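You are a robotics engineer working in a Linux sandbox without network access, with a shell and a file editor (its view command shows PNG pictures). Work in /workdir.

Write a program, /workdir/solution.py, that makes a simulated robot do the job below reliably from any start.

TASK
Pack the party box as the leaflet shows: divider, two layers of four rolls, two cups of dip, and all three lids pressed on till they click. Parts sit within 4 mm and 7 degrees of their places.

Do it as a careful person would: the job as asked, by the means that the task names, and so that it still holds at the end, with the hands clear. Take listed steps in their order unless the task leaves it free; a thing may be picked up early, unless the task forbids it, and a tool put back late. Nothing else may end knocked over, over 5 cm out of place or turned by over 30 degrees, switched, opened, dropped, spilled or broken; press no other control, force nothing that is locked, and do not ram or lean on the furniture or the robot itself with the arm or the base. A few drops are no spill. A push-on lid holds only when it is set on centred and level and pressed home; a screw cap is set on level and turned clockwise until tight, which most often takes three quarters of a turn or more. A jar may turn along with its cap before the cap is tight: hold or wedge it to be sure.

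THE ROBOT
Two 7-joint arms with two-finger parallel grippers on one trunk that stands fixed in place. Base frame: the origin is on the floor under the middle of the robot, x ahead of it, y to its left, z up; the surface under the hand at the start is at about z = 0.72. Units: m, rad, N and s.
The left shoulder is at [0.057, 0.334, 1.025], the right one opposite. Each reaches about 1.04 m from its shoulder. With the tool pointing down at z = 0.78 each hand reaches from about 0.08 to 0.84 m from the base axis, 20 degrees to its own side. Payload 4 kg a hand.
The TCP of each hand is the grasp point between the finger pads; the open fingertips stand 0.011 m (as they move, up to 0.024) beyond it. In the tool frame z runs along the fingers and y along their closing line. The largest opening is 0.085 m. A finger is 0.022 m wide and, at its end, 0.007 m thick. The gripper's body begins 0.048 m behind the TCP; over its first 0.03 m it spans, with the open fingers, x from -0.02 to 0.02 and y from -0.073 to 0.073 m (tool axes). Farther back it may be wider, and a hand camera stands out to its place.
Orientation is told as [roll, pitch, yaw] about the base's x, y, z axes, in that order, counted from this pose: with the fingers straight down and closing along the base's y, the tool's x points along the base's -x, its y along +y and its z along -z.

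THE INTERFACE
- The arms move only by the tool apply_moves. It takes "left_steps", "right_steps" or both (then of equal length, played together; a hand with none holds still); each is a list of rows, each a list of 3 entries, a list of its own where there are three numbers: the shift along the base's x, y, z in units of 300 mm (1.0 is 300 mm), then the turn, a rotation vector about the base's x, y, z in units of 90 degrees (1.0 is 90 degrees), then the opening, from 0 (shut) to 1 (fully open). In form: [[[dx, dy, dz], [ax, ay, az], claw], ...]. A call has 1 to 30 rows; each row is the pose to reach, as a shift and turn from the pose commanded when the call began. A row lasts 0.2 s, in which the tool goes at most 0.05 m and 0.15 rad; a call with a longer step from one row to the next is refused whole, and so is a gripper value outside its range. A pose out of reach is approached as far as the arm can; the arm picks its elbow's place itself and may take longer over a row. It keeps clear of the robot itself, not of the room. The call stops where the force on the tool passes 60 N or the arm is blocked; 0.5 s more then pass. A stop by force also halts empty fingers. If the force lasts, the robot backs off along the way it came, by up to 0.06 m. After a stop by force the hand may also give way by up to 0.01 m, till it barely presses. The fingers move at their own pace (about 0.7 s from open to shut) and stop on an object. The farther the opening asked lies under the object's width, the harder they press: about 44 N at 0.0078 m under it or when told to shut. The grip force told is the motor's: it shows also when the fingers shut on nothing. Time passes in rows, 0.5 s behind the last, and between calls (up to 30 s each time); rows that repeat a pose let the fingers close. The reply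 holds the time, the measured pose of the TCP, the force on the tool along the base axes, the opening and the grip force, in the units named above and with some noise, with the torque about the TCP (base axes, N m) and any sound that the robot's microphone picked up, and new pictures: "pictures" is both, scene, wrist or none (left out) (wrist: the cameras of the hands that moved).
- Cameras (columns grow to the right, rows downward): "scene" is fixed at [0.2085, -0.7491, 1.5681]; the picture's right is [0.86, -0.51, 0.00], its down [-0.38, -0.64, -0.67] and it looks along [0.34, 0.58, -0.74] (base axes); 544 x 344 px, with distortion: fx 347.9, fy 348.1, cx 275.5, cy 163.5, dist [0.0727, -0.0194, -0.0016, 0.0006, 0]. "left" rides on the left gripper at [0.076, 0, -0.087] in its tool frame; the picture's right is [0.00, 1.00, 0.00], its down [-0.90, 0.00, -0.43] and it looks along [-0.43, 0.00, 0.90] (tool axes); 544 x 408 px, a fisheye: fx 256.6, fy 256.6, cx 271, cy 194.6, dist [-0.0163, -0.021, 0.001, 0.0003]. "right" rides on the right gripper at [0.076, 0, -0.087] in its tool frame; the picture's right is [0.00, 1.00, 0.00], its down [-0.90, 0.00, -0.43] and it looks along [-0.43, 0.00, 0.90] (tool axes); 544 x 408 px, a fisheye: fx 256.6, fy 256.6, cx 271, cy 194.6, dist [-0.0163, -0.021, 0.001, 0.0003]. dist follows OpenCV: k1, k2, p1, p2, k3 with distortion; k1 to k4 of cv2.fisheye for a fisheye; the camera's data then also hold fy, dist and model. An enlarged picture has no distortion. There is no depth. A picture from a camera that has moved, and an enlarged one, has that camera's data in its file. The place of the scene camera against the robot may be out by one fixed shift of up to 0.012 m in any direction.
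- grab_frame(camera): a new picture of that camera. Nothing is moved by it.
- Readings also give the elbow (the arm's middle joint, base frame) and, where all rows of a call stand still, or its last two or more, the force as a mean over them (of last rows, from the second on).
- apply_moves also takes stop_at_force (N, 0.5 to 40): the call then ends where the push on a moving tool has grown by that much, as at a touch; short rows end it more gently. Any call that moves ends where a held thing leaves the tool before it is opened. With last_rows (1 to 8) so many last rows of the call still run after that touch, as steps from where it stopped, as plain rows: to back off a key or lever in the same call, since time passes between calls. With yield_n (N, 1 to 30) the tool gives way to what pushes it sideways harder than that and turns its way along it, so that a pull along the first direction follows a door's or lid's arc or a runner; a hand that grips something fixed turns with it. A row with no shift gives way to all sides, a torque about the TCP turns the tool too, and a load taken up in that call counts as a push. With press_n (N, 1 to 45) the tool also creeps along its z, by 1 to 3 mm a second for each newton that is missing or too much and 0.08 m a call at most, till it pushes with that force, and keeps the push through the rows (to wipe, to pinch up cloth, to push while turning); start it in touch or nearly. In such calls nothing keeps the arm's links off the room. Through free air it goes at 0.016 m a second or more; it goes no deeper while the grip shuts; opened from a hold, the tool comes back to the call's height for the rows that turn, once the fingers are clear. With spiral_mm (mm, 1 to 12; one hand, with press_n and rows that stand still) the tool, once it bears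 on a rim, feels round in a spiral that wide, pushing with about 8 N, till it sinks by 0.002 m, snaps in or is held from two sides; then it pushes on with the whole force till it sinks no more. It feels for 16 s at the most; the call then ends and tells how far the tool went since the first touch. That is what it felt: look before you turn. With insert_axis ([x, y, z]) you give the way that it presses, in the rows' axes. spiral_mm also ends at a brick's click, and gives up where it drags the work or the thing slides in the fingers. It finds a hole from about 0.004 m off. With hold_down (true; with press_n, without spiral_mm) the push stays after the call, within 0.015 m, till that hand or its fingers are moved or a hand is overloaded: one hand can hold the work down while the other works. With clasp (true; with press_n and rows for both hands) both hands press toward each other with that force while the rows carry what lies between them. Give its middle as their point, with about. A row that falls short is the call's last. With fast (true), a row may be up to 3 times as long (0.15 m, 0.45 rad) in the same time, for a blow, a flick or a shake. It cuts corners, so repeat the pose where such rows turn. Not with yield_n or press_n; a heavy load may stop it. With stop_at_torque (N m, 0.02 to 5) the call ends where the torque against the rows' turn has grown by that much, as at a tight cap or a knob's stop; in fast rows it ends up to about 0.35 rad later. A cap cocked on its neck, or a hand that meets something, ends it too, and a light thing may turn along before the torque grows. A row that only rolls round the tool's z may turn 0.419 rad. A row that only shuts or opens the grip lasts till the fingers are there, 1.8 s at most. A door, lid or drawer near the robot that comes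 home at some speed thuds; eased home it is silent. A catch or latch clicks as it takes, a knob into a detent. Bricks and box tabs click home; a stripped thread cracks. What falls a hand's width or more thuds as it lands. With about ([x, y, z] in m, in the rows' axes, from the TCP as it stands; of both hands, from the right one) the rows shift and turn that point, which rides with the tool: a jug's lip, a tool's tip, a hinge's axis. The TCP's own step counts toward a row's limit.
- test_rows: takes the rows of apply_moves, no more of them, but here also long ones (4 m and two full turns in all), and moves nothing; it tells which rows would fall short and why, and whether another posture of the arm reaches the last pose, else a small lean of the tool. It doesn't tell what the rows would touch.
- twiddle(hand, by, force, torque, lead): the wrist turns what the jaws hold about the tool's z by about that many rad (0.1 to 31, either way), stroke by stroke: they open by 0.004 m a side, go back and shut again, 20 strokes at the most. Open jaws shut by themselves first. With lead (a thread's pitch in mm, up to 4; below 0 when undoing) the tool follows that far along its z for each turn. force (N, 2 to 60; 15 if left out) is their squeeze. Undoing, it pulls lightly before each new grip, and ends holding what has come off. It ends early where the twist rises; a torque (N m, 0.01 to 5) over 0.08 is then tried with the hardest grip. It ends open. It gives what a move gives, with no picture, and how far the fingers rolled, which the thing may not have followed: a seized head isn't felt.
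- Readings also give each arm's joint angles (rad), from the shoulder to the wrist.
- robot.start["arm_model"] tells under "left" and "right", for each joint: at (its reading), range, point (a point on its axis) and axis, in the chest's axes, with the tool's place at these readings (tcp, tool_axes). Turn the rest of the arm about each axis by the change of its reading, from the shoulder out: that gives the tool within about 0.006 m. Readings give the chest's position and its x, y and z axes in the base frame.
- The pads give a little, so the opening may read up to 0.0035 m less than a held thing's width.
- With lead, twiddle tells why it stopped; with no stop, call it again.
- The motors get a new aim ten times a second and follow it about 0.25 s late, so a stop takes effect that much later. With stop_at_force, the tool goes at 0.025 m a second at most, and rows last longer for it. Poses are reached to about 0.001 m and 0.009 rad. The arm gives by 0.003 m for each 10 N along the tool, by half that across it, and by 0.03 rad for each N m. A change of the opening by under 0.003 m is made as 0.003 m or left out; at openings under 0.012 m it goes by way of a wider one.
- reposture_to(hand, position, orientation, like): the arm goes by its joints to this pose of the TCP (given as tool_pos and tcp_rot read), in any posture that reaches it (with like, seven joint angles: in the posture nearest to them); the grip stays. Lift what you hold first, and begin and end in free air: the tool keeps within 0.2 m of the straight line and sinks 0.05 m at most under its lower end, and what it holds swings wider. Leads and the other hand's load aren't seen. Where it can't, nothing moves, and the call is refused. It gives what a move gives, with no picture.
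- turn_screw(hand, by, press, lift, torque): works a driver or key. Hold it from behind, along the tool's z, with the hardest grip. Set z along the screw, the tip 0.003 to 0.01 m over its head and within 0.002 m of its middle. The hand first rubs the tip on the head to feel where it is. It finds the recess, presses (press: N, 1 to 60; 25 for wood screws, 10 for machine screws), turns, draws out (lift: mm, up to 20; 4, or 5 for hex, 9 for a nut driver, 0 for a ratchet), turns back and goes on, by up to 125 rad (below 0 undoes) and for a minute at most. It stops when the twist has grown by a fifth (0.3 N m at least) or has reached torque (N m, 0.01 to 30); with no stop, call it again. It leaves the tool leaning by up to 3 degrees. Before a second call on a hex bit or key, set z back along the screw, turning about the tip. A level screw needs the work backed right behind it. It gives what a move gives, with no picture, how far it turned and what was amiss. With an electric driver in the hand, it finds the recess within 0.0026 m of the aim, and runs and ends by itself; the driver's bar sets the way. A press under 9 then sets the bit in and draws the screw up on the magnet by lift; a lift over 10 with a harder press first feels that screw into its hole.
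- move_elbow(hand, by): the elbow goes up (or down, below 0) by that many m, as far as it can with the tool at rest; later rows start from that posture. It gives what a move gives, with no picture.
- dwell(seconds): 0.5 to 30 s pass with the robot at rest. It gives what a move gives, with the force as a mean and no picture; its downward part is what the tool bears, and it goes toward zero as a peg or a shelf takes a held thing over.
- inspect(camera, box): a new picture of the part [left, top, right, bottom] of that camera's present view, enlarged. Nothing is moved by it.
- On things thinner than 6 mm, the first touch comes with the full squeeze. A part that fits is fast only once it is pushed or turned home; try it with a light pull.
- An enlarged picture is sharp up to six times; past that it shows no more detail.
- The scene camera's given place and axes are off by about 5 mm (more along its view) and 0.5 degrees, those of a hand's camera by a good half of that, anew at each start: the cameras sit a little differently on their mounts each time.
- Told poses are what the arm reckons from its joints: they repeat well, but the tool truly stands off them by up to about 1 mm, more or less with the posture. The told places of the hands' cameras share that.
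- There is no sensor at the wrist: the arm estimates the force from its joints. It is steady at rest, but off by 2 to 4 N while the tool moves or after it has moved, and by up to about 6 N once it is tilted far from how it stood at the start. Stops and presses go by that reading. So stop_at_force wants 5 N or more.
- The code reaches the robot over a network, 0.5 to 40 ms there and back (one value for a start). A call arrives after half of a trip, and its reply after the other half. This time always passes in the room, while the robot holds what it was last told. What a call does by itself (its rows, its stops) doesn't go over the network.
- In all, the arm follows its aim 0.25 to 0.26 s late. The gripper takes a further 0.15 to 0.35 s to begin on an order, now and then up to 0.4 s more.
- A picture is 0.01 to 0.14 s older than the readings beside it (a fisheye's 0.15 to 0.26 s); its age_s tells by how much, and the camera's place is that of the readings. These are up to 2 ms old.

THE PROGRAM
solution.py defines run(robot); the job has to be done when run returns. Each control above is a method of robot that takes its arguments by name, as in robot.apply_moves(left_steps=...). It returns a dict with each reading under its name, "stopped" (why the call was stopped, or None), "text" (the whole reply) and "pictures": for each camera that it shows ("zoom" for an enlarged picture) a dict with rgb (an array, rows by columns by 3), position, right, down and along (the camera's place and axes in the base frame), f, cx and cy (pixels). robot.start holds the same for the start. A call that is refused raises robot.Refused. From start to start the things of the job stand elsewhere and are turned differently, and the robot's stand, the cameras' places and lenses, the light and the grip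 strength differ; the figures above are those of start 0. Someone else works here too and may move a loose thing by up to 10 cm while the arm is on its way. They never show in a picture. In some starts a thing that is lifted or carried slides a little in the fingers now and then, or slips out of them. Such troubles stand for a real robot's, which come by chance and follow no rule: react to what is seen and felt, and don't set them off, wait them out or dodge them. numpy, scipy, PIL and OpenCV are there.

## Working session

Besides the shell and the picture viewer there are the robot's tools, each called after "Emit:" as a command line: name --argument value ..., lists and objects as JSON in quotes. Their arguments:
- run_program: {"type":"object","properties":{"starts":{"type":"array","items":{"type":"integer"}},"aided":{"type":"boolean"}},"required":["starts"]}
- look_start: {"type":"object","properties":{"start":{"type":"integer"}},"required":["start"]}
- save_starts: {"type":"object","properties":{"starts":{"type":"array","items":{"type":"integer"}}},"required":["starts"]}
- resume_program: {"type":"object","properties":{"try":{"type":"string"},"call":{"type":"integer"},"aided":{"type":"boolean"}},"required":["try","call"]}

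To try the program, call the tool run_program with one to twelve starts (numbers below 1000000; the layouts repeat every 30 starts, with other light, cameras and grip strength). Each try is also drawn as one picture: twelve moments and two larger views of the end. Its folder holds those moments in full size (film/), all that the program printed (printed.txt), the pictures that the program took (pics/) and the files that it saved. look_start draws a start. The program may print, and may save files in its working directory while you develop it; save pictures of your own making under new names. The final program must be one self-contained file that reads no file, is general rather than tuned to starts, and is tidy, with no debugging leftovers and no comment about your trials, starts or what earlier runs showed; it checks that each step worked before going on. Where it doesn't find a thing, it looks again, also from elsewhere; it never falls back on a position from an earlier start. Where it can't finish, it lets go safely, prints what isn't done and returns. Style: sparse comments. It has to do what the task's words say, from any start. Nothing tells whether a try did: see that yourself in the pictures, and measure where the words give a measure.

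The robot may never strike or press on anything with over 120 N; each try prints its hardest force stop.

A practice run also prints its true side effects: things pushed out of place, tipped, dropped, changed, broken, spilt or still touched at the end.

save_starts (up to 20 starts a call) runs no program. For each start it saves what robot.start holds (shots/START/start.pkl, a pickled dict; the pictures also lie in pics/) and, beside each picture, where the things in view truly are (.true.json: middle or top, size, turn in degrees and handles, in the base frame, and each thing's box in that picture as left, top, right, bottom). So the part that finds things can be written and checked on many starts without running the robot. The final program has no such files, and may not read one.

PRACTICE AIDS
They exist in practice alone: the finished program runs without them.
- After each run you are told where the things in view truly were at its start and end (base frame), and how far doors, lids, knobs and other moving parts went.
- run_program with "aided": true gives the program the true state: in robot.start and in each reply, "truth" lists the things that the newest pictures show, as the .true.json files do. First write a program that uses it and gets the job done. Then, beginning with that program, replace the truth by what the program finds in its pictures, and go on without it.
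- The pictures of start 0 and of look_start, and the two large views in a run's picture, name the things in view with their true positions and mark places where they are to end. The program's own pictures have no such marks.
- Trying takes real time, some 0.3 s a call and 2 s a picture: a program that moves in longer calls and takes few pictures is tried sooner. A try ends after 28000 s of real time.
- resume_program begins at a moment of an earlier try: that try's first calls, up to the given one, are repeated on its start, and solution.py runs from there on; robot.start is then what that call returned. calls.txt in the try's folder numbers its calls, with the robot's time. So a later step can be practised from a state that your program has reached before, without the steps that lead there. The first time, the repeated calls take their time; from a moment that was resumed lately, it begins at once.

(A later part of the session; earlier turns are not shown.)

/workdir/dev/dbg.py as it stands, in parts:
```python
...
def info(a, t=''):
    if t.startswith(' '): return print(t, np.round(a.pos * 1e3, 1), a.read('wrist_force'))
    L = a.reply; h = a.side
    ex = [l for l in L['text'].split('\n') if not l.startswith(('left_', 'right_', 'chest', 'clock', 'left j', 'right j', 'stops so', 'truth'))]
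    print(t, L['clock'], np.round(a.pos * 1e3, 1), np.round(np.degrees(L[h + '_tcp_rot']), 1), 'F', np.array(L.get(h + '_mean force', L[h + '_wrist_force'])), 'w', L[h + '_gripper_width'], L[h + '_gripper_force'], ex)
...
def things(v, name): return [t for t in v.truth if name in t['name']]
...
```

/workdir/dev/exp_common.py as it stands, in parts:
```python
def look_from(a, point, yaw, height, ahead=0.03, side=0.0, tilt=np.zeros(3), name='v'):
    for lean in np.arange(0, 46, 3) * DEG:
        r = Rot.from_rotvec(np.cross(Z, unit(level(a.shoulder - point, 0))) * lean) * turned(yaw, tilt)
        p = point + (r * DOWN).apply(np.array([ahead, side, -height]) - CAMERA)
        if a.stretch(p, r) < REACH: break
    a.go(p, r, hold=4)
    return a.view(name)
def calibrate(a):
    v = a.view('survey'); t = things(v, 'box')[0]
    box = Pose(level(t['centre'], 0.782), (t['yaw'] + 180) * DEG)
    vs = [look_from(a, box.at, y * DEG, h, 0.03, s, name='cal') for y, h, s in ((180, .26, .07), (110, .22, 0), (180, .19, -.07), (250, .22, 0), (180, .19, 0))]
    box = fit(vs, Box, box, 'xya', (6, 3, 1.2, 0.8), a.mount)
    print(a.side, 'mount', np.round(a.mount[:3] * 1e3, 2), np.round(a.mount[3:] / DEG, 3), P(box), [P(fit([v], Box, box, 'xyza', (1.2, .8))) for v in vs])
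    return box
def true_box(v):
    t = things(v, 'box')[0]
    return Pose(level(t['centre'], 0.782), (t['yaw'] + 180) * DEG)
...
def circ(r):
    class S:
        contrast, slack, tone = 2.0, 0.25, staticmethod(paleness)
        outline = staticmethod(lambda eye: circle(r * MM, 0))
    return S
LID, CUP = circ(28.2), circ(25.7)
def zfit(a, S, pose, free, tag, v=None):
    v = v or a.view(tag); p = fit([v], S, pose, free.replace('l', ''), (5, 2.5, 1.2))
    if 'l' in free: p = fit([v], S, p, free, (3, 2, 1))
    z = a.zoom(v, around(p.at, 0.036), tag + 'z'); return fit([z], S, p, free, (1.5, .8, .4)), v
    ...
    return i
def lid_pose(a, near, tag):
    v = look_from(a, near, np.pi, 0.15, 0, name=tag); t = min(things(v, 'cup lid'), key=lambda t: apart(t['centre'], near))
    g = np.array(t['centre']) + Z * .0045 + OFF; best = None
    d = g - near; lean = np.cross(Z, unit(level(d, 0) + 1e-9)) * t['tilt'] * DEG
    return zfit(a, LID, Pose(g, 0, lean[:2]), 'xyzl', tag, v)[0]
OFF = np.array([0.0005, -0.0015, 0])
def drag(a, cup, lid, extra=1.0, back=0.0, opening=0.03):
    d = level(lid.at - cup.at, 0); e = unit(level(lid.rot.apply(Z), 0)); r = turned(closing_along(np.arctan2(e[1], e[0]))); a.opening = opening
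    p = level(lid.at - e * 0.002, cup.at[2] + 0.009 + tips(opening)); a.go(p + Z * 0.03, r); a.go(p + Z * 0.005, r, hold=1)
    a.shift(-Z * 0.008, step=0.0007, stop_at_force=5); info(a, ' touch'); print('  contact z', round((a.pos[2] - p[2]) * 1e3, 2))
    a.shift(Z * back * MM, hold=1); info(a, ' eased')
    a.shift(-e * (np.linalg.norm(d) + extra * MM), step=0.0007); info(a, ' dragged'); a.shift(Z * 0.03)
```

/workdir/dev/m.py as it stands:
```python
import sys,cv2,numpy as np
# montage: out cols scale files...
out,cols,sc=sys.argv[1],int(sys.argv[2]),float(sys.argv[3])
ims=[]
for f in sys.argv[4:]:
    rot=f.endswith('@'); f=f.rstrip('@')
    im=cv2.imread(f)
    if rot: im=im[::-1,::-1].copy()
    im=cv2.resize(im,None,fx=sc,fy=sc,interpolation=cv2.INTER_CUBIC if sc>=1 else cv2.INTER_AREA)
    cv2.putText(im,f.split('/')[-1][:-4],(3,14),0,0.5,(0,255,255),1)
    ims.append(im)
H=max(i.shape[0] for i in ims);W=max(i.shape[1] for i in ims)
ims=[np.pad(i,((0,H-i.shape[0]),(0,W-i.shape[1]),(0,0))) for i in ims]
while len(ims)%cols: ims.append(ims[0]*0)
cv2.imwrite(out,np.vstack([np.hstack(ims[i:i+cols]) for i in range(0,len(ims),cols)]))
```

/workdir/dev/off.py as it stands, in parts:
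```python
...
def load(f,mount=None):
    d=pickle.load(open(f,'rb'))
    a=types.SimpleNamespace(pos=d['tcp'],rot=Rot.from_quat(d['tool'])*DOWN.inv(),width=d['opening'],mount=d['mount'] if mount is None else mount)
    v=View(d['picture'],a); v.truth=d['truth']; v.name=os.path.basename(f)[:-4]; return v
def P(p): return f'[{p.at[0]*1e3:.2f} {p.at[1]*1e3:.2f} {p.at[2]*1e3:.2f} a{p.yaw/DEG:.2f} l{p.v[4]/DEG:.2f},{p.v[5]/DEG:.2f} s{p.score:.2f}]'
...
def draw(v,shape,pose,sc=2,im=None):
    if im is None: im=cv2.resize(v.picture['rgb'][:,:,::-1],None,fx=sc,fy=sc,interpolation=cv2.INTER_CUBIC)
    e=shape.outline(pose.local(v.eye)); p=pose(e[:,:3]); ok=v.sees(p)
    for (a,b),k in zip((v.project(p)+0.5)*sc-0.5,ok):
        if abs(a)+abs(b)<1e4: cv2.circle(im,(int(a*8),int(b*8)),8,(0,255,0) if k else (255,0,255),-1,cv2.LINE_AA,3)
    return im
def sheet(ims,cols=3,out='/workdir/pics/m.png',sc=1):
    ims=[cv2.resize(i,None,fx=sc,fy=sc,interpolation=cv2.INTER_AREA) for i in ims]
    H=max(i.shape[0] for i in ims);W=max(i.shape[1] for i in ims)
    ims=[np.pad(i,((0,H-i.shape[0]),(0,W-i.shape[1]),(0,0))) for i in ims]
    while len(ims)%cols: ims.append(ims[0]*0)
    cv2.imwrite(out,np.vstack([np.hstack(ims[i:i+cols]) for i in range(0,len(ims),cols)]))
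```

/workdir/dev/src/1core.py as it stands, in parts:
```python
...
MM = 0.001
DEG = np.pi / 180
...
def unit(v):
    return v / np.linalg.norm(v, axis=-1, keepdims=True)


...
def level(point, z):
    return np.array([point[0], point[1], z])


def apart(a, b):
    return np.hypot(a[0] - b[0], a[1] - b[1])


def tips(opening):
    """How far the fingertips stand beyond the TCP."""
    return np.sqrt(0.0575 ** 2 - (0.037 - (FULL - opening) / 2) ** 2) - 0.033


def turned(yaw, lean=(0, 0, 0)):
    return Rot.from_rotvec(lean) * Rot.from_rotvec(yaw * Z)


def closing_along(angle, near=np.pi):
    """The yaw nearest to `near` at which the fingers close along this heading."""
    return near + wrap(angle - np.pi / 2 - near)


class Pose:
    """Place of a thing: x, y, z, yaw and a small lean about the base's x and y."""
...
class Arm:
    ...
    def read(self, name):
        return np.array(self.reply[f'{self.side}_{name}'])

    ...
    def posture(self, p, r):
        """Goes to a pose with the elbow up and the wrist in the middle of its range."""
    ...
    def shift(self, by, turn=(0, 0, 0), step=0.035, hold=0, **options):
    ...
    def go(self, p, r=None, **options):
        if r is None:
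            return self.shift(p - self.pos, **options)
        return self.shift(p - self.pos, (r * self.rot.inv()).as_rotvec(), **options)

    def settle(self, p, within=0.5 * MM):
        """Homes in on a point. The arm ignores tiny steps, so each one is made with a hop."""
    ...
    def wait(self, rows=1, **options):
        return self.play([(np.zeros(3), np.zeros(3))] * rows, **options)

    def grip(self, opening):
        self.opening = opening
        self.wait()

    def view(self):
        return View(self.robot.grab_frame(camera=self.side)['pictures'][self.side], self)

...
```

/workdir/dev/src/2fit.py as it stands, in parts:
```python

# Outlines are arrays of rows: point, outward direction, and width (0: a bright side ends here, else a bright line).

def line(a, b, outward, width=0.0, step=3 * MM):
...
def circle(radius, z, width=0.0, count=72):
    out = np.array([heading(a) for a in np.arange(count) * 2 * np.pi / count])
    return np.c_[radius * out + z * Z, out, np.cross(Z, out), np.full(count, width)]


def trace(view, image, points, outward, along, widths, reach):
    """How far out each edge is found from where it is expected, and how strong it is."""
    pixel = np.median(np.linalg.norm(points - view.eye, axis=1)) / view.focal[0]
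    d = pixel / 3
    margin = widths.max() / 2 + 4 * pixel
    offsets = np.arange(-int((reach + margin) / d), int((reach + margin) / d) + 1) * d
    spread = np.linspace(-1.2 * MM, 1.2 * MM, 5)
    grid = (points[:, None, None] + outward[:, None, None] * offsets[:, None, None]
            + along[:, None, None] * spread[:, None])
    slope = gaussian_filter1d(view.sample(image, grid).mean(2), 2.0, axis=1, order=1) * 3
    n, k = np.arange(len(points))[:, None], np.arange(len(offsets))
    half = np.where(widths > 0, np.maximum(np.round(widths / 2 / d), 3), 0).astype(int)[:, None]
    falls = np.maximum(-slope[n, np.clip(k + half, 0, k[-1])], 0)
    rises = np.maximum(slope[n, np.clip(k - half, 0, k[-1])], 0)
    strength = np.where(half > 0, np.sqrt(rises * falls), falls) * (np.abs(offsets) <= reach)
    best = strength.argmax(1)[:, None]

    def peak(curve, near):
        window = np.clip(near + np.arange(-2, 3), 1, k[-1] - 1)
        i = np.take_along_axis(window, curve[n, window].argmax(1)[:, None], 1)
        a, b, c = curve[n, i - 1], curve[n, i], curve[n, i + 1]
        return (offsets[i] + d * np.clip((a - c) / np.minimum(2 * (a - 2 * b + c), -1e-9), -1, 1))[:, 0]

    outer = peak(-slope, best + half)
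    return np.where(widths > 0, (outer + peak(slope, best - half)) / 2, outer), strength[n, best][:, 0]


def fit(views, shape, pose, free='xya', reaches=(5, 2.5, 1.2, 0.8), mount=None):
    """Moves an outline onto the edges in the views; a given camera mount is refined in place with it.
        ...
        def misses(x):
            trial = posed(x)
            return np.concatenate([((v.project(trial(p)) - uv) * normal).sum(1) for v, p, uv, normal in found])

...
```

View /workdir/pics/m.png

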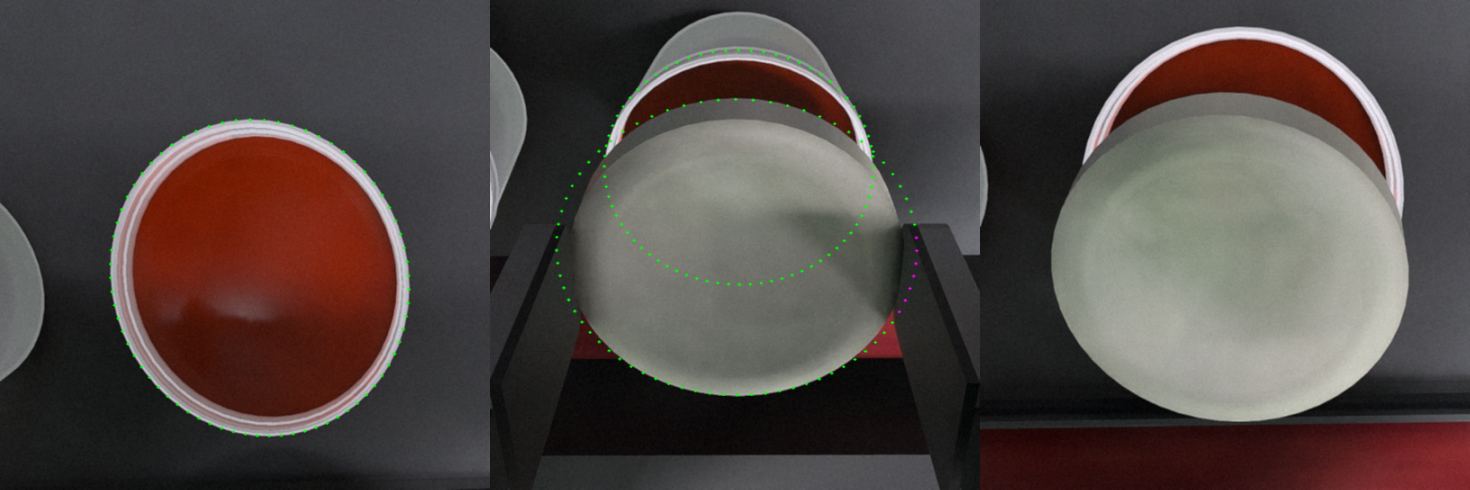

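```bash
cd /workdir; python - <<'E'
s=open('dev/src/2fit.py').read()
s=s.replace("""# Outlines are arrays of rows: point, outward direction, and width (0: a bright side ends here, else a bright line).
""","""# An outline has a row for each edge point: place, outward and lengthwise direction, and kind.
# The kind is the width of a bright line, or one of these:
FADES, EITHER = 0.0, -1.0
""")
s=s.replace("""    n, k = np.arange(len(points))[:, None], np.arange(len(offsets))
""","""    near = slope[:, np.abs(offsets) <= reach]
    slope[(widths == EITHER) & (near.max(1) > -near.min(1))] *= -1
    n, k = np.arange(len(points))[:, None], np.arange(len(offsets))
""").replace("margin = widths.max() / 2 + 4 * pixel","margin = max(widths.max(), 0) / 2 + 4 * pixel")
s+='''

def facing(edges, eye):
    return ((eye - edges[:, :3]) * edges[:, 3:6]).sum(1) > 0


class CupLid:
    """Origin in the middle of the top."""
    tone, contrast, slack = staticmethod(paleness), 0.7, 0.25
    radius, height = 28.2 * MM, 9 * MM

    @classmethod
    def outline(cls, eye):
        skirt = circle(cls.radius, -cls.height, EITHER)
        return np.vstack([circle(cls.radius, 0, EITHER), skirt[facing(skirt, eye + (0, 0, 0))]])
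'''
open('dev/src/2fit.py','w').write(s)
E
python - <<'E'
exec(open('/workdir/dev/off.py').read())
ims=[]
for f,w in (('runs/019_start3/017_l_dropz.pkl',0),('runs/019_start3/016_l_drop.pkl',0),('runs/017_start0/010_r_dropz.pkl',0),('runs/019_start3/015_l_heldz.pkl',0)):
    v=load(f); h=fit([v],CupLid,Pose(v.tcp-Z*.0163),'xyz',(2.5,1.2,.6,.4)); h2=fit([v],CupLid,h,'xyzl',(.8,.4)); print(P(h),P(h2),np.round((h.at-v.tcp)*1e3,2),np.round(np.std(h2.misses[abs(h2.misses)<.3]),3)); ims+=[draw(v,CupLid,h2,1)]
v=load('runs/019_start3/019_l_resz.pkl'); h=fit([v],CupLid,Pose([.248,.194,.7665],0,(0,-16*DEG)),'xyzl',(2.5,1.2,.6,.4)); print(P(h)); ims+=[draw(v,CupLid,h,1)]
v=load('runs/019_start3/009_l_lidz.pkl'); h=fit([v],CupLid,Pose([.2604,.1187,.733]),'xyzl',(2.5,1.2,.6,.4)); print(P(h)); ims+=[draw(v,CupLid,h,1)]
sheet(ims,3,sc=0.8)
E
```

```text
[253.36 192.39 781.63 a0.00 l0.00,0.00 s0.76] [253.26 192.35 781.21 a0.00 l0.28,0.82 s0.87] [ -0.64  -0.91 -16.47] 0.122
[253.63 192.48 782.02 a0.00 l0.00,0.00 s0.72] [253.33 192.49 781.35 a0.00 l0.21,1.02 s0.86] [ -0.37  -0.82 -16.08] 0.091
[469.33 194.00 786.87 a0.00 l0.00,0.00 s0.81] [469.27 194.04 786.75 a0.00 l-0.14,0.19 s0.79] [ -0.27  -1.   -16.43] 0.107
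[259.73 190.88 787.15 a0.00 l0.00,0.00 s0.82] [259.53 190.82 786.68 a0.00 l0.36,0.76 s0.82] [ -0.27  -1.02 -16.25] 0.118
[247.16 194.01 766.29 a0.00 l-2.47,-15.74 s0.90]
[260.41 118.73 733.52 a0.00 l-0.74,-0.41 s1.00]
```

View /workdir/pics/m.png

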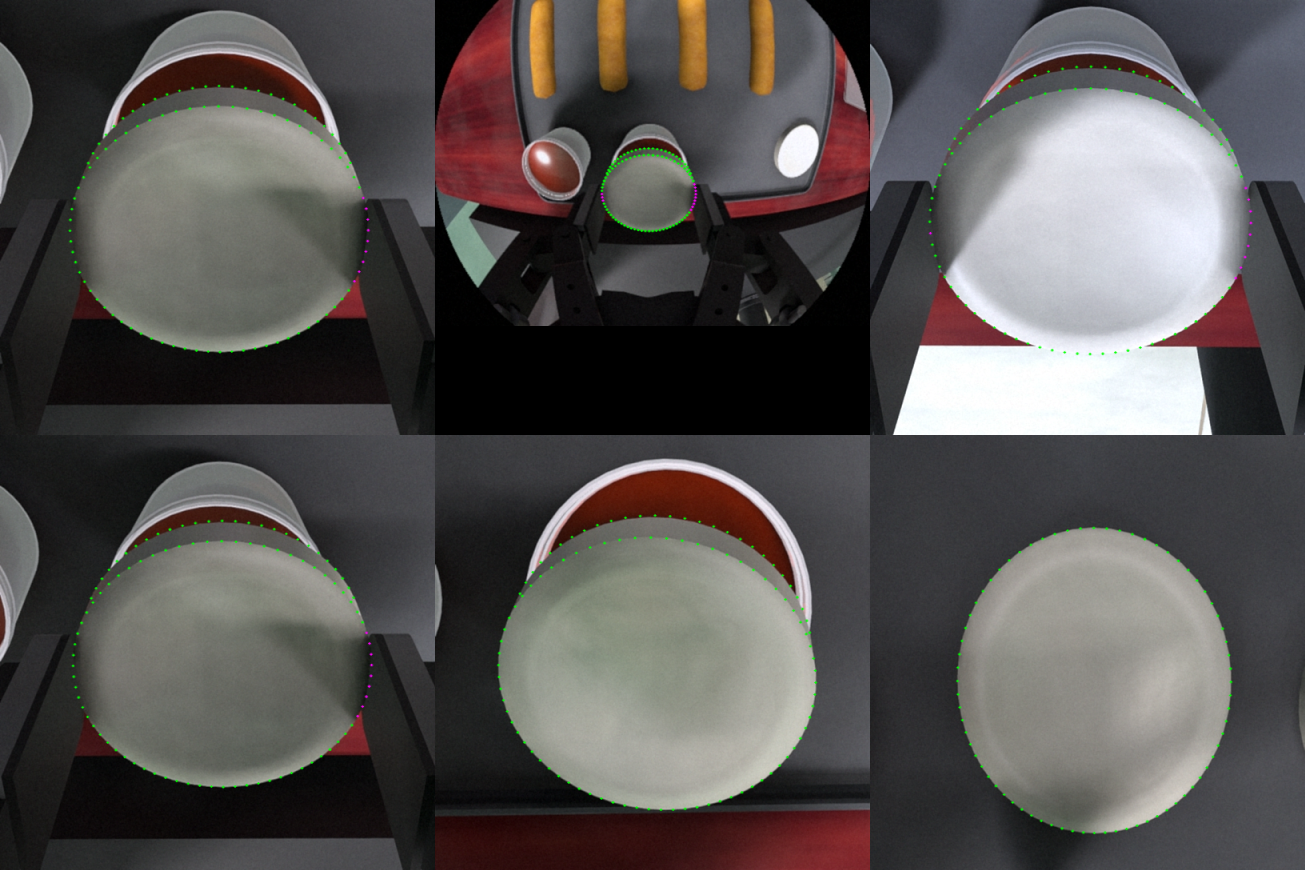

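```bash
cd /workdir; python - <<'E'
s=open('dev/exp_common.py').read()
s=s.replace("LID, CUP = circ(28.2), circ(25.7)","LID, CUP = CupLid, circ(25.7)")
s=s.replace("""(5, 2.5, 1.2))
    if 'l' in free: p = fit([v], S, p, free, (3, 2, 1))""","""(3, 2, 1.2))
    if 'l' in free: p = fit([v], S, p, free, (2.5, 1.5, 1))""")
s=s.replace("    d = g - near; lean","    d = g - (ref if ref is not None else near); lean").replace("def lid_pose(a, near, tag):","def lid_pose(a, near, tag, ref=None):")
s=s[:s.index("def drag(")]+'''def drag(a, cup, lid, extra=1.0, back=0.0):
    d = level(lid.at - cup.at, 0); e = unit(level(lid.rot.apply(Z), 0)); r = turned(closing_along(np.arctan2(e[1], e[0]))); a.opening = 0.0
    p = level(lid.at + e * 0.0115, lid.at[2] - 0.003 * np.sin(lid.lean) + tips(0)); a.go(p + Z * 0.02, r); a.go(p + Z * 0.003, r, hold=1); f0 = a.read('wrist_force')
    s = a.shift(-Z * 0.007, step=0.0005, stop_at_force=5); f1 = a.read('wrist_force'); z1 = (a.pos[2] - p[2]) * 1e3
    if back: a.shift(Z * back * MM)
    f2 = a.read('wrist_force'); p1 = a.pos
    a.shift(-e * (np.linalg.norm(d) + extra * MM), step=0.0007); print('      z %.1f' % z1, bool(s), np.round([f1[2] - f0[2], f2[2] - f0[2]], 1), np.round(a.read('wrist_force') - f0, 1), np.round((a.pos - p1) * 1e3, 1)); a.shift(Z * 0.03)
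'''
open('dev/exp_common.py','w').write(s)
E
cat dev/src/1core.py dev/src/2fit.py dev/dbg.py dev/exp_common.py > solution.py; cat >> solution.py <<'E'

def run(robot):
    global OFF
    L,R=Arm(robot,'left'),Arm(robot,'right')
    R.posture(np.array([0.35,-0.5,1.05]),turned(np.pi)); L.posture(np.array([0.35,0.05,1.05]),turned(np.pi)); L.wait(3); a=L; r=turned(np.pi)
    T=lambda n:[np.array(t['centre']) for t in robot.start['truth'] if n in t['name']]
    box=calibrate(a); OFF=level(box.at-true_box(a.view()).at,0)
    c0=min(T('dip cup'),key=lambda c:c[1]); l0=max(T('cup lid'),key=lambda c:c[1])
    a.go(level(l0,.9),r); lid=lid_pose(a,level(l0,.733),'lid')
    cup=Pose(level(c0+OFF,.76)); v=look_from(a,cup.at,np.pi,0.15,0,name='cup'); cup=zfit(a,CUP,cup,'xyz','cup',v)[0]; print('cup',P(cup),'lid',P(lid))
    backs=[0,1]*19
    def cupt(): return np.array(min(things(a.view(),'dip cup'),key=lambda t:apart(t['centre'],cup.at))['centre'])
    c0=cupt()
    for off in [(0,0),(0,.5),(0,-.5),(.5,0),(-.5,0),(0,.8),(0,-.8),(.8,0),(-.8,0),(0,1.1),(0,-1.1),(1.1,0),(-1.1,0),(0,1.5),(1.5,0),(2,0),(0,3),(0,0)]:
        for k in range(4):
            a.opening=0.064; p=lid.at+Z*(tips(.056)-0.0045); a.go(p+Z*.03,r); a.go(p,r); a.settle(p); a.grip(.059); a.grip(.0535); w=a.width,a.squeeze
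            s=a.go(level(p,0.825),r,step=0.02,hold=1)
            if not s and a.width>0.0545: break
            print('slipped',s,w,a.width); lid=lid_pose(a,lid.at,'lid',cup.at)
        v=look_from(a,cup.at,np.pi,0.15,0,name='cup'); cup=zfit(a,CUP,cup,'xy','cup',v)[0]; c0=cupt()
        goal=cup.at+np.array([*off,26.5])*MM; a.go(goal+Z*0.016,r,hold=3)
        h,v=zfit(a,LID,Pose(a.pos-Z*0.0163),'xyzl','held'); local=h.at-a.pos; t0=a.reply['clock']
        ok=a.settle(goal-local,0.2*MM); n=a.reply['clock']-t0; a.wait(2); h,v=zfit(a,LID,Pose(a.pos+local,0,h.v[4:]),'xyzl','drop')
        a.grip(0.06); a.shift(Z*0.02); lid=lid_pose(a,cup.at,'res')
        print(off,ok,round(n),'at',np.round((h.at-cup.at)*1e3,2),np.round(h.v[4:]/DEG,1),round(h.score,2),'->',np.round((lid.at-cup.at)*1e3,2),np.round(lid.v[4:]/DEG,1),round(lid.score,2))
        for k in range(4):
            if lid.lean<2.5*DEG or lid.lean>25*DEG: break
            b=backs.pop(0); drag(a,cup,lid,1.0,b); lid=lid_pose(a,cup.at,'drag'); c=cupt()
            print('   drag back',b,'->',np.round((lid.at-cup.at)*1e3,2),np.round(lid.v[4:]/DEG,1),round(lid.score,2),np.round((c-c0)*1e3))
            if apart(c,c0)>0.0012: cup=Pose(cup.at+c-c0); c0=c
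        if lid.lean>2.5*DEG and apart(lid.at,cup.at)>0.015: return
    a.opening=0.02; p=lid.at+Z*tips(.02); a.go(p+Z*.02,r); a.go(p+Z*.002,r,hold=1)
    for i in range(14):
        a.shift(-Z*1.2*MM,hold=2); info(a,'press')
        if a.read('wrist_force')[2]>45 or 'click' in a.reply['text']: break
    a.shift(Z*.03); print(P(lid_pose(a,cup.at,'end')),P(cup))
E
```

```text
(no output)
```

Emit:
run_program --starts '[3]' --aided true

```text
start 3: the program ran to its end; ended at 223 s after 231 calls; force stops 0; side effects: none; picture: runs/020_start3/film.png
truly, at the start (base frame, m): party box middle [0.385, -0.13, 0.751], turned -90.0 degrees; divider middle [0.307, -0.529, 0.751], turned -88.0 degrees; fluted liner middle [0.464, -0.332, 0.737], turned -88.0 degrees; fried party roll middle [0.458, 0.274, 0.734], turned 1.0 degrees; fried party roll middle [0.459, 0.219, 0.734], turned 1.0 degrees; fried party roll middle [0.46, 0.164, 0.734], turned 1.0 degrees; fried party roll middle [0.461, 0.109, 0.734], turned 1.0 degrees; fluted liner middle [0.469, -0.482, 0.737], turned -88.0 degrees; fried party roll middle [0.351, 0.273, 0.734], turned 1.0 degrees; fried party roll middle [0.352, 0.218, 0.734], turned 1.0 degrees; fried party roll middle [0.353, 0.163, 0.734], turned 1.0 degrees; fried party roll middle [0.354, 0.108, 0.734], turned 1.0 degrees; dip cup middle [0.259, 0.266, 0.742], turned -89.0 degrees; dip cup middle [0.26, 0.193, 0.742], turned -89.0 degrees; cup lid middle [0.261, 0.12, 0.728], turned -89.0 degrees; cup lid middle [0.262, 0.047, 0.728], turned -89.0 degrees
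truly, at the end (base frame, m): party box middle [0.385, -0.13, 0.751], turned -90.0 degrees; divider middle [0.307, -0.529, 0.751], turned -88.0 degrees; fluted liner middle [0.464, -0.332, 0.737], turned -88.0 degrees; fried party roll middle [0.458, 0.274, 0.734], turned 1.0 degrees; fried party roll middle [0.459, 0.219, 0.734], turned 1.0 degrees; fried party roll middle [0.46, 0.164, 0.734], turned 1.0 degrees; fried party roll middle [0.461, 0.109, 0.734], turned 1.0 degrees; fluted liner middle [0.469, -0.482, 0.737], turned -88.0 degrees; fried party roll middle [0.351, 0.273, 0.734], turned 1.0 degrees; fried party roll middle [0.352, 0.218, 0.734], turned 1.0 degrees; fried party roll middle [0.353, 0.163, 0.734], turned 1.0 degrees; fried party roll middle [0.354, 0.108, 0.734], turned 1.0 degrees; dip cup middle [0.259, 0.265, 0.742], turned -89.0 degrees; dip cup middle [0.263, 0.192, 0.742], turned -87.0 degrees; cup lid middle [0.247, 0.144, 0.752], turned 0.0 degrees; cup lid middle [0.263, 0.046, 0.728], turned -89.0 degrees
left mount [ 1.81 -0.21  6.47] [ 0.514  0.135 -0.059] [384.02 -130.57 782.00 a90.18 l0.0,0.0 s0.96] ['[384.01 -130.39 781.69 a90.19 l0.0,0.0 s1.00]', '[383.97 -130.53 781.99 a90.16 l0.0,0.0 s1.00]', '[384.05 -130.92 782.22 a90.18 l0.0,0.0 s1.00]', '[383.99 -130.63 782.05 a90.18 l0.0,0.0 s1.00]', '[384.09 -130.36 782.05 a90.22 l0.0,0.0 s1.00]']
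cup [259.06 192.22 760.82 a0.00 l0.0,0.0 s1.00] lid [260.28 118.72 733.47 a0.00 l-0.6,-0.5 s1.00]
(0, 0) True 4 at [-0.12 -0.31 26.08] [0.4 0.1] 0.81 -> [-0.79 -0.2   3.51] [0.1 0.1] 1.0
(0, 0.5) True 2 at [-0.05  0.68 27.  ] [ 0.5 -0.1] 0.83 -> [ 7.94 -2.78  6.43] [5.6 7. ] 0.81
      z -0.6 True [0.4 0.4] [ 0.1 -0.8 -1. ] [-7.4  5.7  0.1]
   drag back 0 -> [ 2.35 -1.31  5.4 ] [3.9 6.7] 1.0 [0. 0. 0.]
      z -1.9 True [ 1.6 -0.2] [ 0.3 -0.3 -0.3] [-3.2  1.8  0. ]
   drag back 1 -> [ 1.37 -0.88  3.34] [ 0.2 -0. ] 1.0 [1. 0. 0.]
(0, -0.5) True 2 at [-1.66 -0.82 23.68] [0.1 6. ] 0.57 -> [-4.88 -0.65 11.07] [-4.9 -2.1] 0.55
      z -2.8 False [2.7 2.7] [-1.1  1.8  1.9] [ 1.1 -5.1 -0.1]
   drag back 0 -> [-9.88 -7.22  5.05] [ 6.7 -8.3] 0.59 [0. 0. 0.]
      z -2.0 True [ 0.6 -0.9] [-0.4 -3.3  2.2] [10.4  7.7  1.4]
   drag back 1 -> [-3.63 -2.89 11.5 ] [  2.5 -11.7] 0.59 [4. 2. 0.]
      z -3.6 False [0. 0.] [-0.4  0.1 -1. ] [10.1  2.   0.2]
   drag back 0 -> [-7.04 -5.8  10.42] [  3.1 -10.3] 0.6 [0. 0. 0.]
      z -4.3 False [-0.2 -0.6] [-2.1  0.1  3.2] [9.  2.8 0.3]
   drag back 1 -> [-8.36 -4.72  6.48] [ 7.2 -8.6] 0.73 [0. 0. 0.]
slipped None (0.0531, 0.1) 0.0531
slipped None (0.0537, 0.3) 0.0531
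slipped None (0.0531, 0.2) 0.0531
slipped None (0.0576, 2.2) 0.0537
(0.5, 0) True 12 at [ 6.38  0.12 27.94] [-7.1 42.6] 0.51 -> [-17.23 -48.6   -5.51] [ 86.5 -30.7] 0.43
```

```bash
cd /workdir; cat runs/020_start3/printed.txt | cut -c1-170
```

```text
left mount [ 1.81 -0.21  6.47] [ 0.514  0.135 -0.059] [384.02 -130.57 782.00 a90.18 l0.0,0.0 s0.96] ['[384.01 -130.39 781.69 a90.19 l0.0,0.0 s1.00]', '[383.97 -130.53 781
cup [259.06 192.22 760.82 a0.00 l0.0,0.0 s1.00] lid [260.28 118.72 733.47 a0.00 l-0.6,-0.5 s1.00]
(0, 0) True 4 at [-0.12 -0.31 26.08] [0.4 0.1] 0.81 -> [-0.79 -0.2   3.51] [0.1 0.1] 1.0
(0, 0.5) True 2 at [-0.05  0.68 27.  ] [ 0.5 -0.1] 0.83 -> [ 7.94 -2.78  6.43] [5.6 7. ] 0.81
      z -0.6 True [0.4 0.4] [ 0.1 -0.8 -1. ] [-7.4  5.7  0.1]
   drag back 0 -> [ 2.35 -1.31  5.4 ] [3.9 6.7] 1.0 [0. 0. 0.]
      z -1.9 True [ 1.6 -0.2] [ 0.3 -0.3 -0.3] [-3.2  1.8  0. ]
   drag back 1 -> [ 1.37 -0.88  3.34] [ 0.2 -0. ] 1.0 [1. 0. 0.]
(0, -0.5) True 2 at [-1.66 -0.82 23.68] [0.1 6. ] 0.57 -> [-4.88 -0.65 11.07] [-4.9 -2.1] 0.55
      z -2.8 False [2.7 2.7] [-1.1  1.8  1.9] [ 1.1 -5.1 -0.1]
   drag back 0 -> [-9.88 -7.22  5.05] [ 6.7 -8.3] 0.59 [0. 0. 0.]
      z -2.0 True [ 0.6 -0.9] [-0.4 -3.3  2.2] [10.4  7.7  1.4]
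   drag back 1 -> [-3.63 -2.89 11.5 ] [  2.5 -11.7] 0.59 [4. 2. 0.]
      z -3.6 False [0. 0.] [-0.4  0.1 -1. ] [10.1  2.   0.2]
   drag back 0 -> [-7.04 -5.8  10.42] [  3.1 -10.3] 0.6 [0. 0. 0.]
      z -4.3 False [-0.2 -0.6] [-2.1  0.1  3.2] [9.  2.8 0.3]
   drag back 1 -> [-8.36 -4.72  6.48] [ 7.2 -8.6] 0.73 [0. 0. 0.]
slipped None (0.0531, 0.1) 0.0531
slipped None (0.0537, 0.3) 0.0531
slipped None (0.0531, 0.2) 0.0531
slipped None (0.0576, 2.2) 0.0537
(0.5, 0) True 12 at [ 6.38  0.12 27.94] [-7.1 42.6] 0.51 -> [-17.23 -48.6   -5.51] [ 86.5 -30.7] 0.43
```

```bash
cd /workdir/runs/015_start0; ls *.png | tr '\n' ' ' | cut -c1-1900
```

```text
001_r_survey.png 002_r_cal.png 003_r_cal.png 004_r_cal.png 005_r_cal.png 006_r_cal.png 007_r_find.png 008_r_divider.png 009_r_dividerz.png 010_r_divider.png 011_r_dividerz.png 012_r_divider_low.png 013_r_box.png 014_r_find.png 015_r_liner.png 016_r_linerz.png 017_r_liner.png 018_r_linerz.png 019_r_liner_low.png 020_r_box.png 021_l_survey.png 022_l_cal.png 023_l_cal.png 024_l_cal.png 025_l_cal.png 026_l_cal.png 027_l_find.png 028_l_roll.png 029_l_rollz.png 030_l_rollover.png 031_l_rolloverz.png 032_l_rollin.png 033_l_find.png 034_l_roll.png 035_l_rollz.png 036_l_rollover.png 037_l_rolloverz.png 038_l_rollin.png 039_l_find.png 040_l_roll.png 041_l_rollz.png 042_l_rollover.png 043_l_rolloverz.png 044_l_rollin.png 045_l_find.png 046_l_roll.png 047_l_rollz.png 048_l_rollover.png 049_l_rolloverz.png 050_l_rollin.png 051_r_find.png 052_r_liner.png 053_r_linerz.png 054_r_liner.png 055_r_linerz.png 056_r_liner_low.png 057_r_box.png 058_l_find.png 059_l_roll.png 060_l_rollz.png 061_l_rollover.png 062_l_rolloverz.png 063_l_rollin.png 064_l_find.png 065_l_roll.png 066_l_rollz.png 067_l_rollover.png 068_l_rolloverz.png 069_l_rollin.png 070_l_find.png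 071_l_roll.png 072_l_rollz.png 073_l_rollover.png 074_l_rolloverz.png 075_l_rollin.png 076_l_find.png 077_l_roll.png 078_l_rollz.png 079_l_rollover.png 080_l_rolloverz.png 081_l_rollin.png 082_r_box.png film.png 
```

```bash
cd /workdir/runs/015_start0; python ../../dev/m.py /workdir/pics/m.png 3 1 001_r_survey.png 007_r_find.png 014_r_find.png 010_r_divider.png 013_r_box.png 017_r_liner.png 020_r_box.png 027_l_find.png 082_r_box.png
```

```text
(no output)
```

View /workdir/pics/m.png

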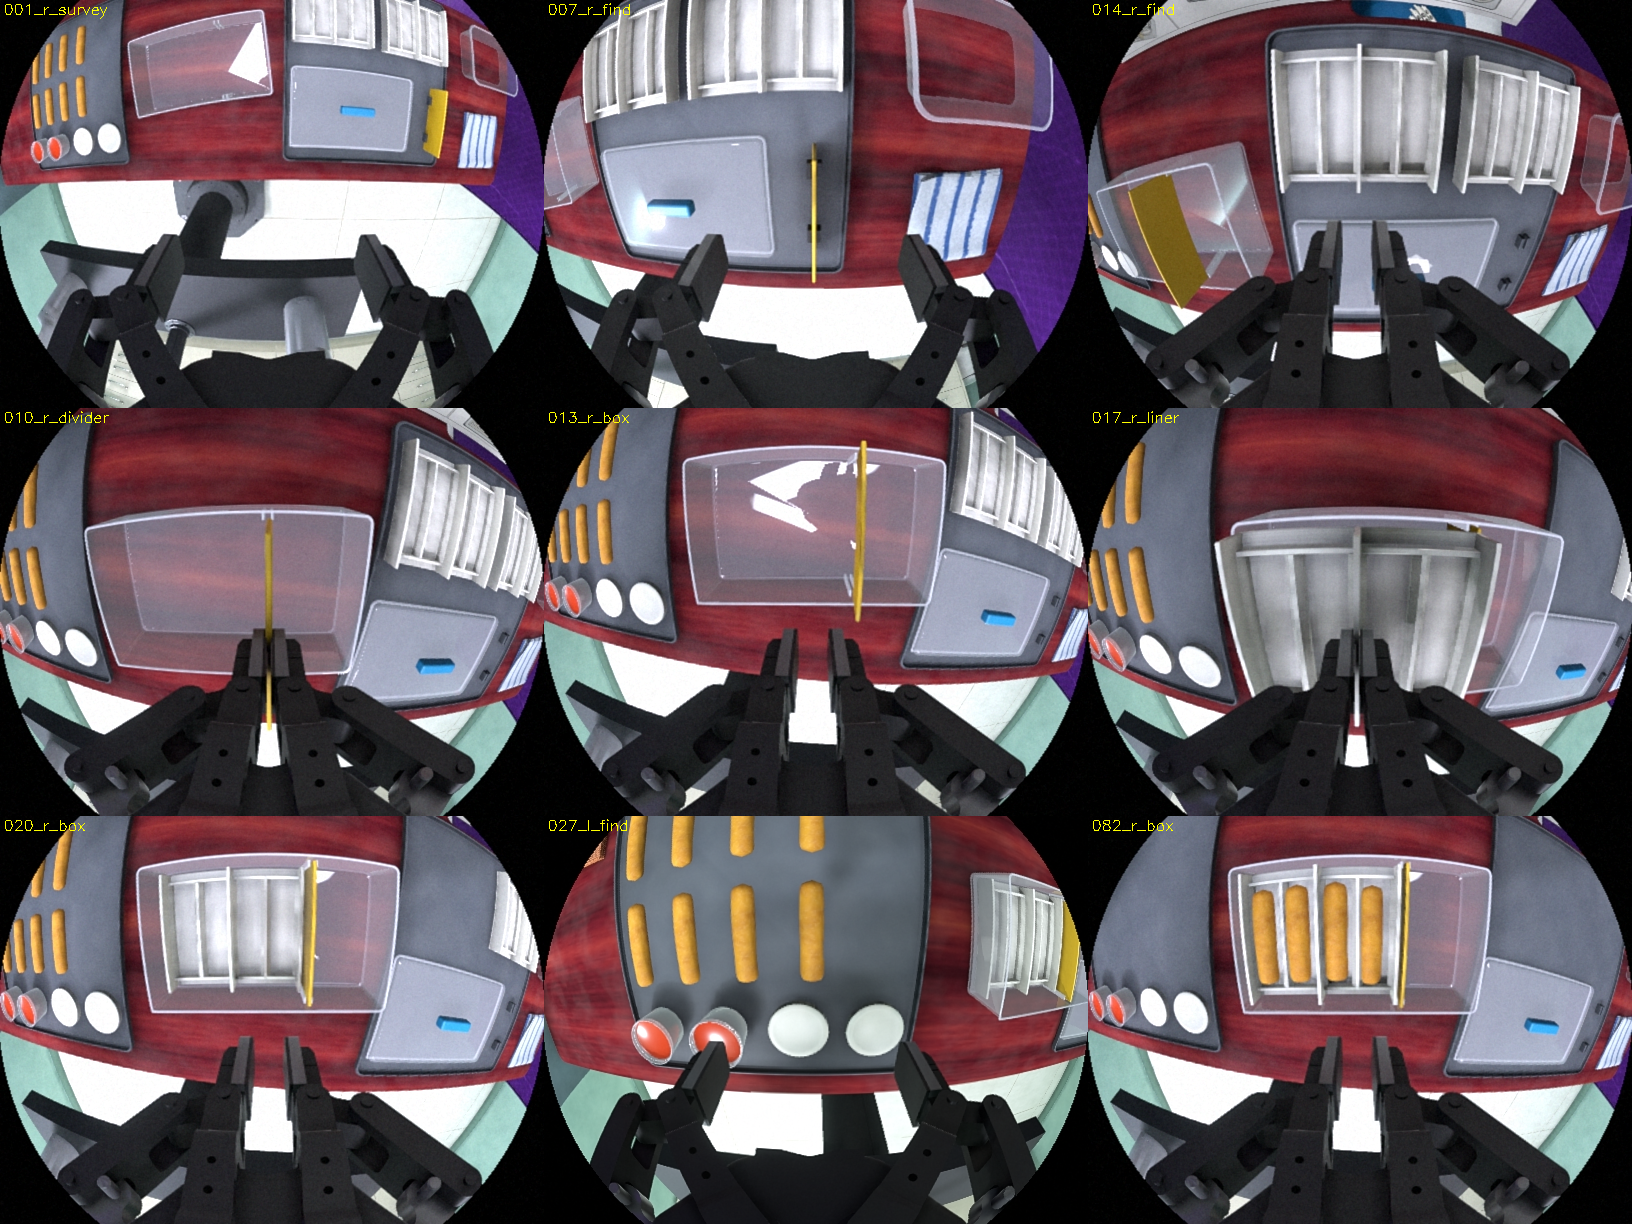

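```bash
cd /workdir/runs/015_start0; python ../../dev/m.py /workdir/pics/m.png 3 0.9 011_r_dividerz.png 016_r_linerz.png 055_r_linerz.png 029_l_rollz.png 037_l_rolloverz.png 050_l_rollin.png
```

```text
(no output)
```

View /workdir/pics/m.png

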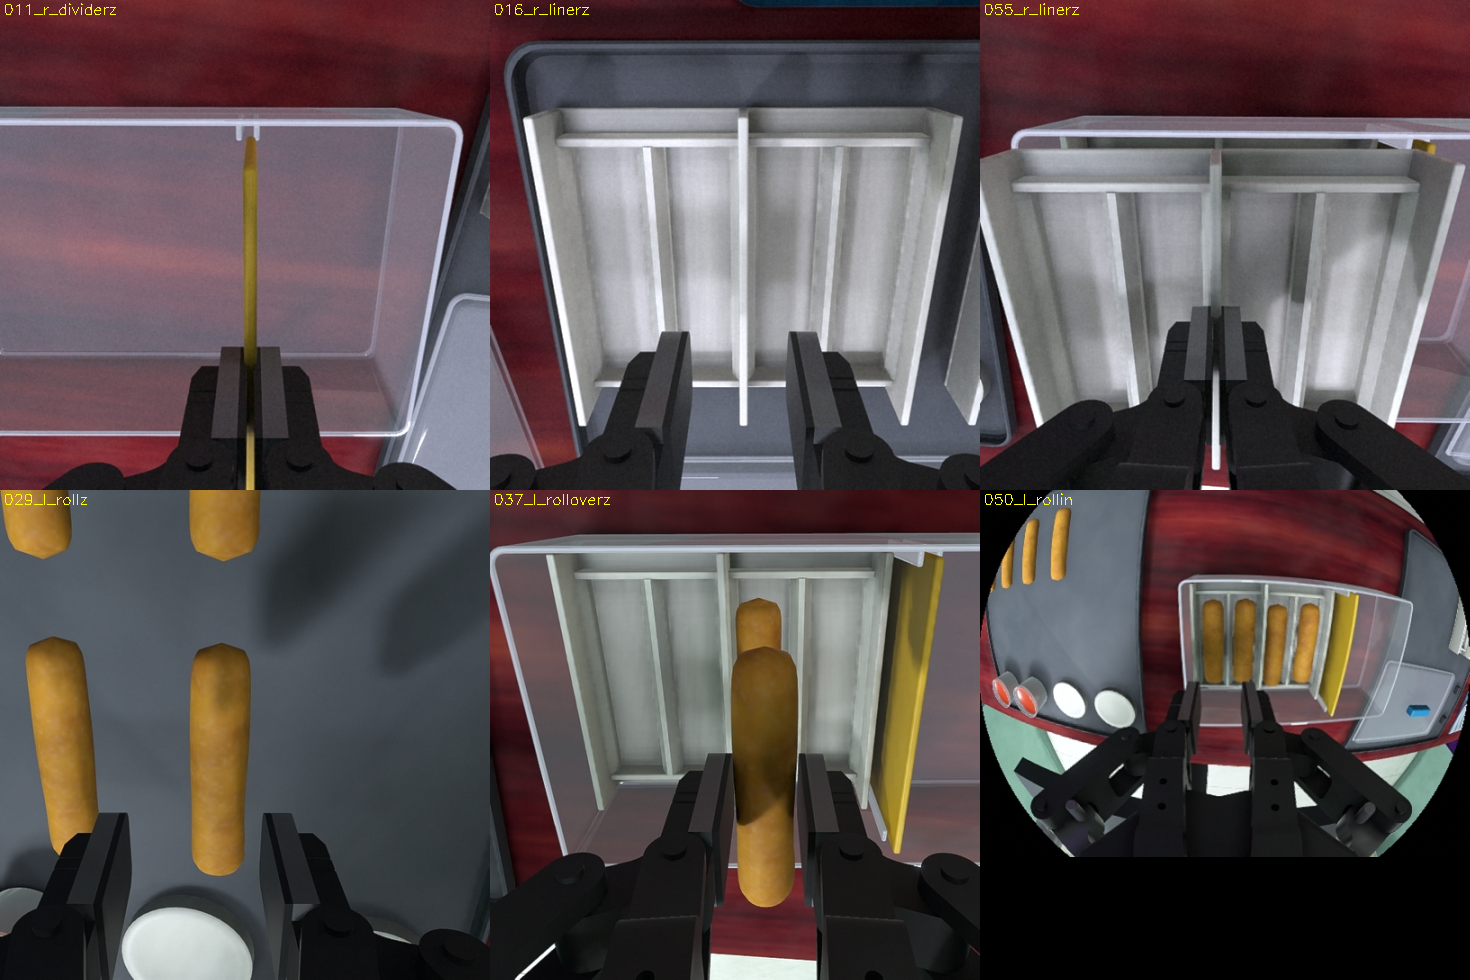

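```bash
cd /workdir; python - <<'E'
import json,glob,pickle,numpy as np,cv2
zs=set();out=[]
for s in range(30):
    t=json.load(open(glob.glob(f'shots/{s}/pics/*scene*.true.json')[0])); t=t if isinstance(t,list) else t.get('things',t)
    b=[x for x in t if x['name']=='party box']
    d=pickle.load(open(f'shots/{s}/start.pkl','rb'))
    if b: zs.add(b[0]['centre'][2]); out.append(f"{s}:({b[0]['centre'][0]:.2f},{b[0]['centre'][1]:.2f},{b[0]['yaw']})")
print(zs,*out)
E
python dev/m.py pics/m.png 3 0.95 $(for s in 3 7 14 22 26 11; do ls shots/$s/pics/*scene.png; done); ls runs/017_start0/film | head -20 | tr '\n' ' '
```

```text
{0.751} 0:(0.58,-0.14,-84.0) 1:(0.43,-0.28,-90.0) 2:(0.43,-0.13,-90.0) 3:(0.39,-0.13,-90.0) 4:(0.52,-0.18,-94.0) 5:(0.42,-0.23,-85.0) 6:(0.48,-0.23,-91.0) 7:(0.52,-0.08,-86.0) 8:(0.44,-0.25,-88.0) 9:(0.52,-0.19,-87.0) 10:(0.42,-0.18,-93.0) 11:(0.42,-0.18,-85.0) 12:(0.38,-0.19,-94.0) 13:(0.52,-0.14,-92.0) 14:(0.58,-0.24,-93.0) 15:(0.47,-0.25,-90.0) 16:(0.48,-0.18,-94.0) 17:(0.47,-0.14,-87.0) 18:(0.48,-0.18,-90.0) 19:(0.39,-0.18,-90.0) 20:(0.54,-0.23,-90.0) 21:(0.46,-0.19,-90.0) 22:(0.56,-0.24,-97.0) 23:(0.52,-0.24,-88.0) 24:(0.43,-0.15,-90.0) 25:(0.52,-0.09,-81.0) 26:(0.54,-0.28,-90.0) 27:(0.43,-0.09,-90.0) 28:(0.54,-0.18,-90.0) 29:(0.38,-0.28,-93.0)
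00_0s.png 01_6s.png 02_22s.png 03_28s.png 04_40s.png 05_46s.png 06_58s.png 07_63s.png 08_75s.png 09_81s.png 10_95s.png 11_100s.png 
```

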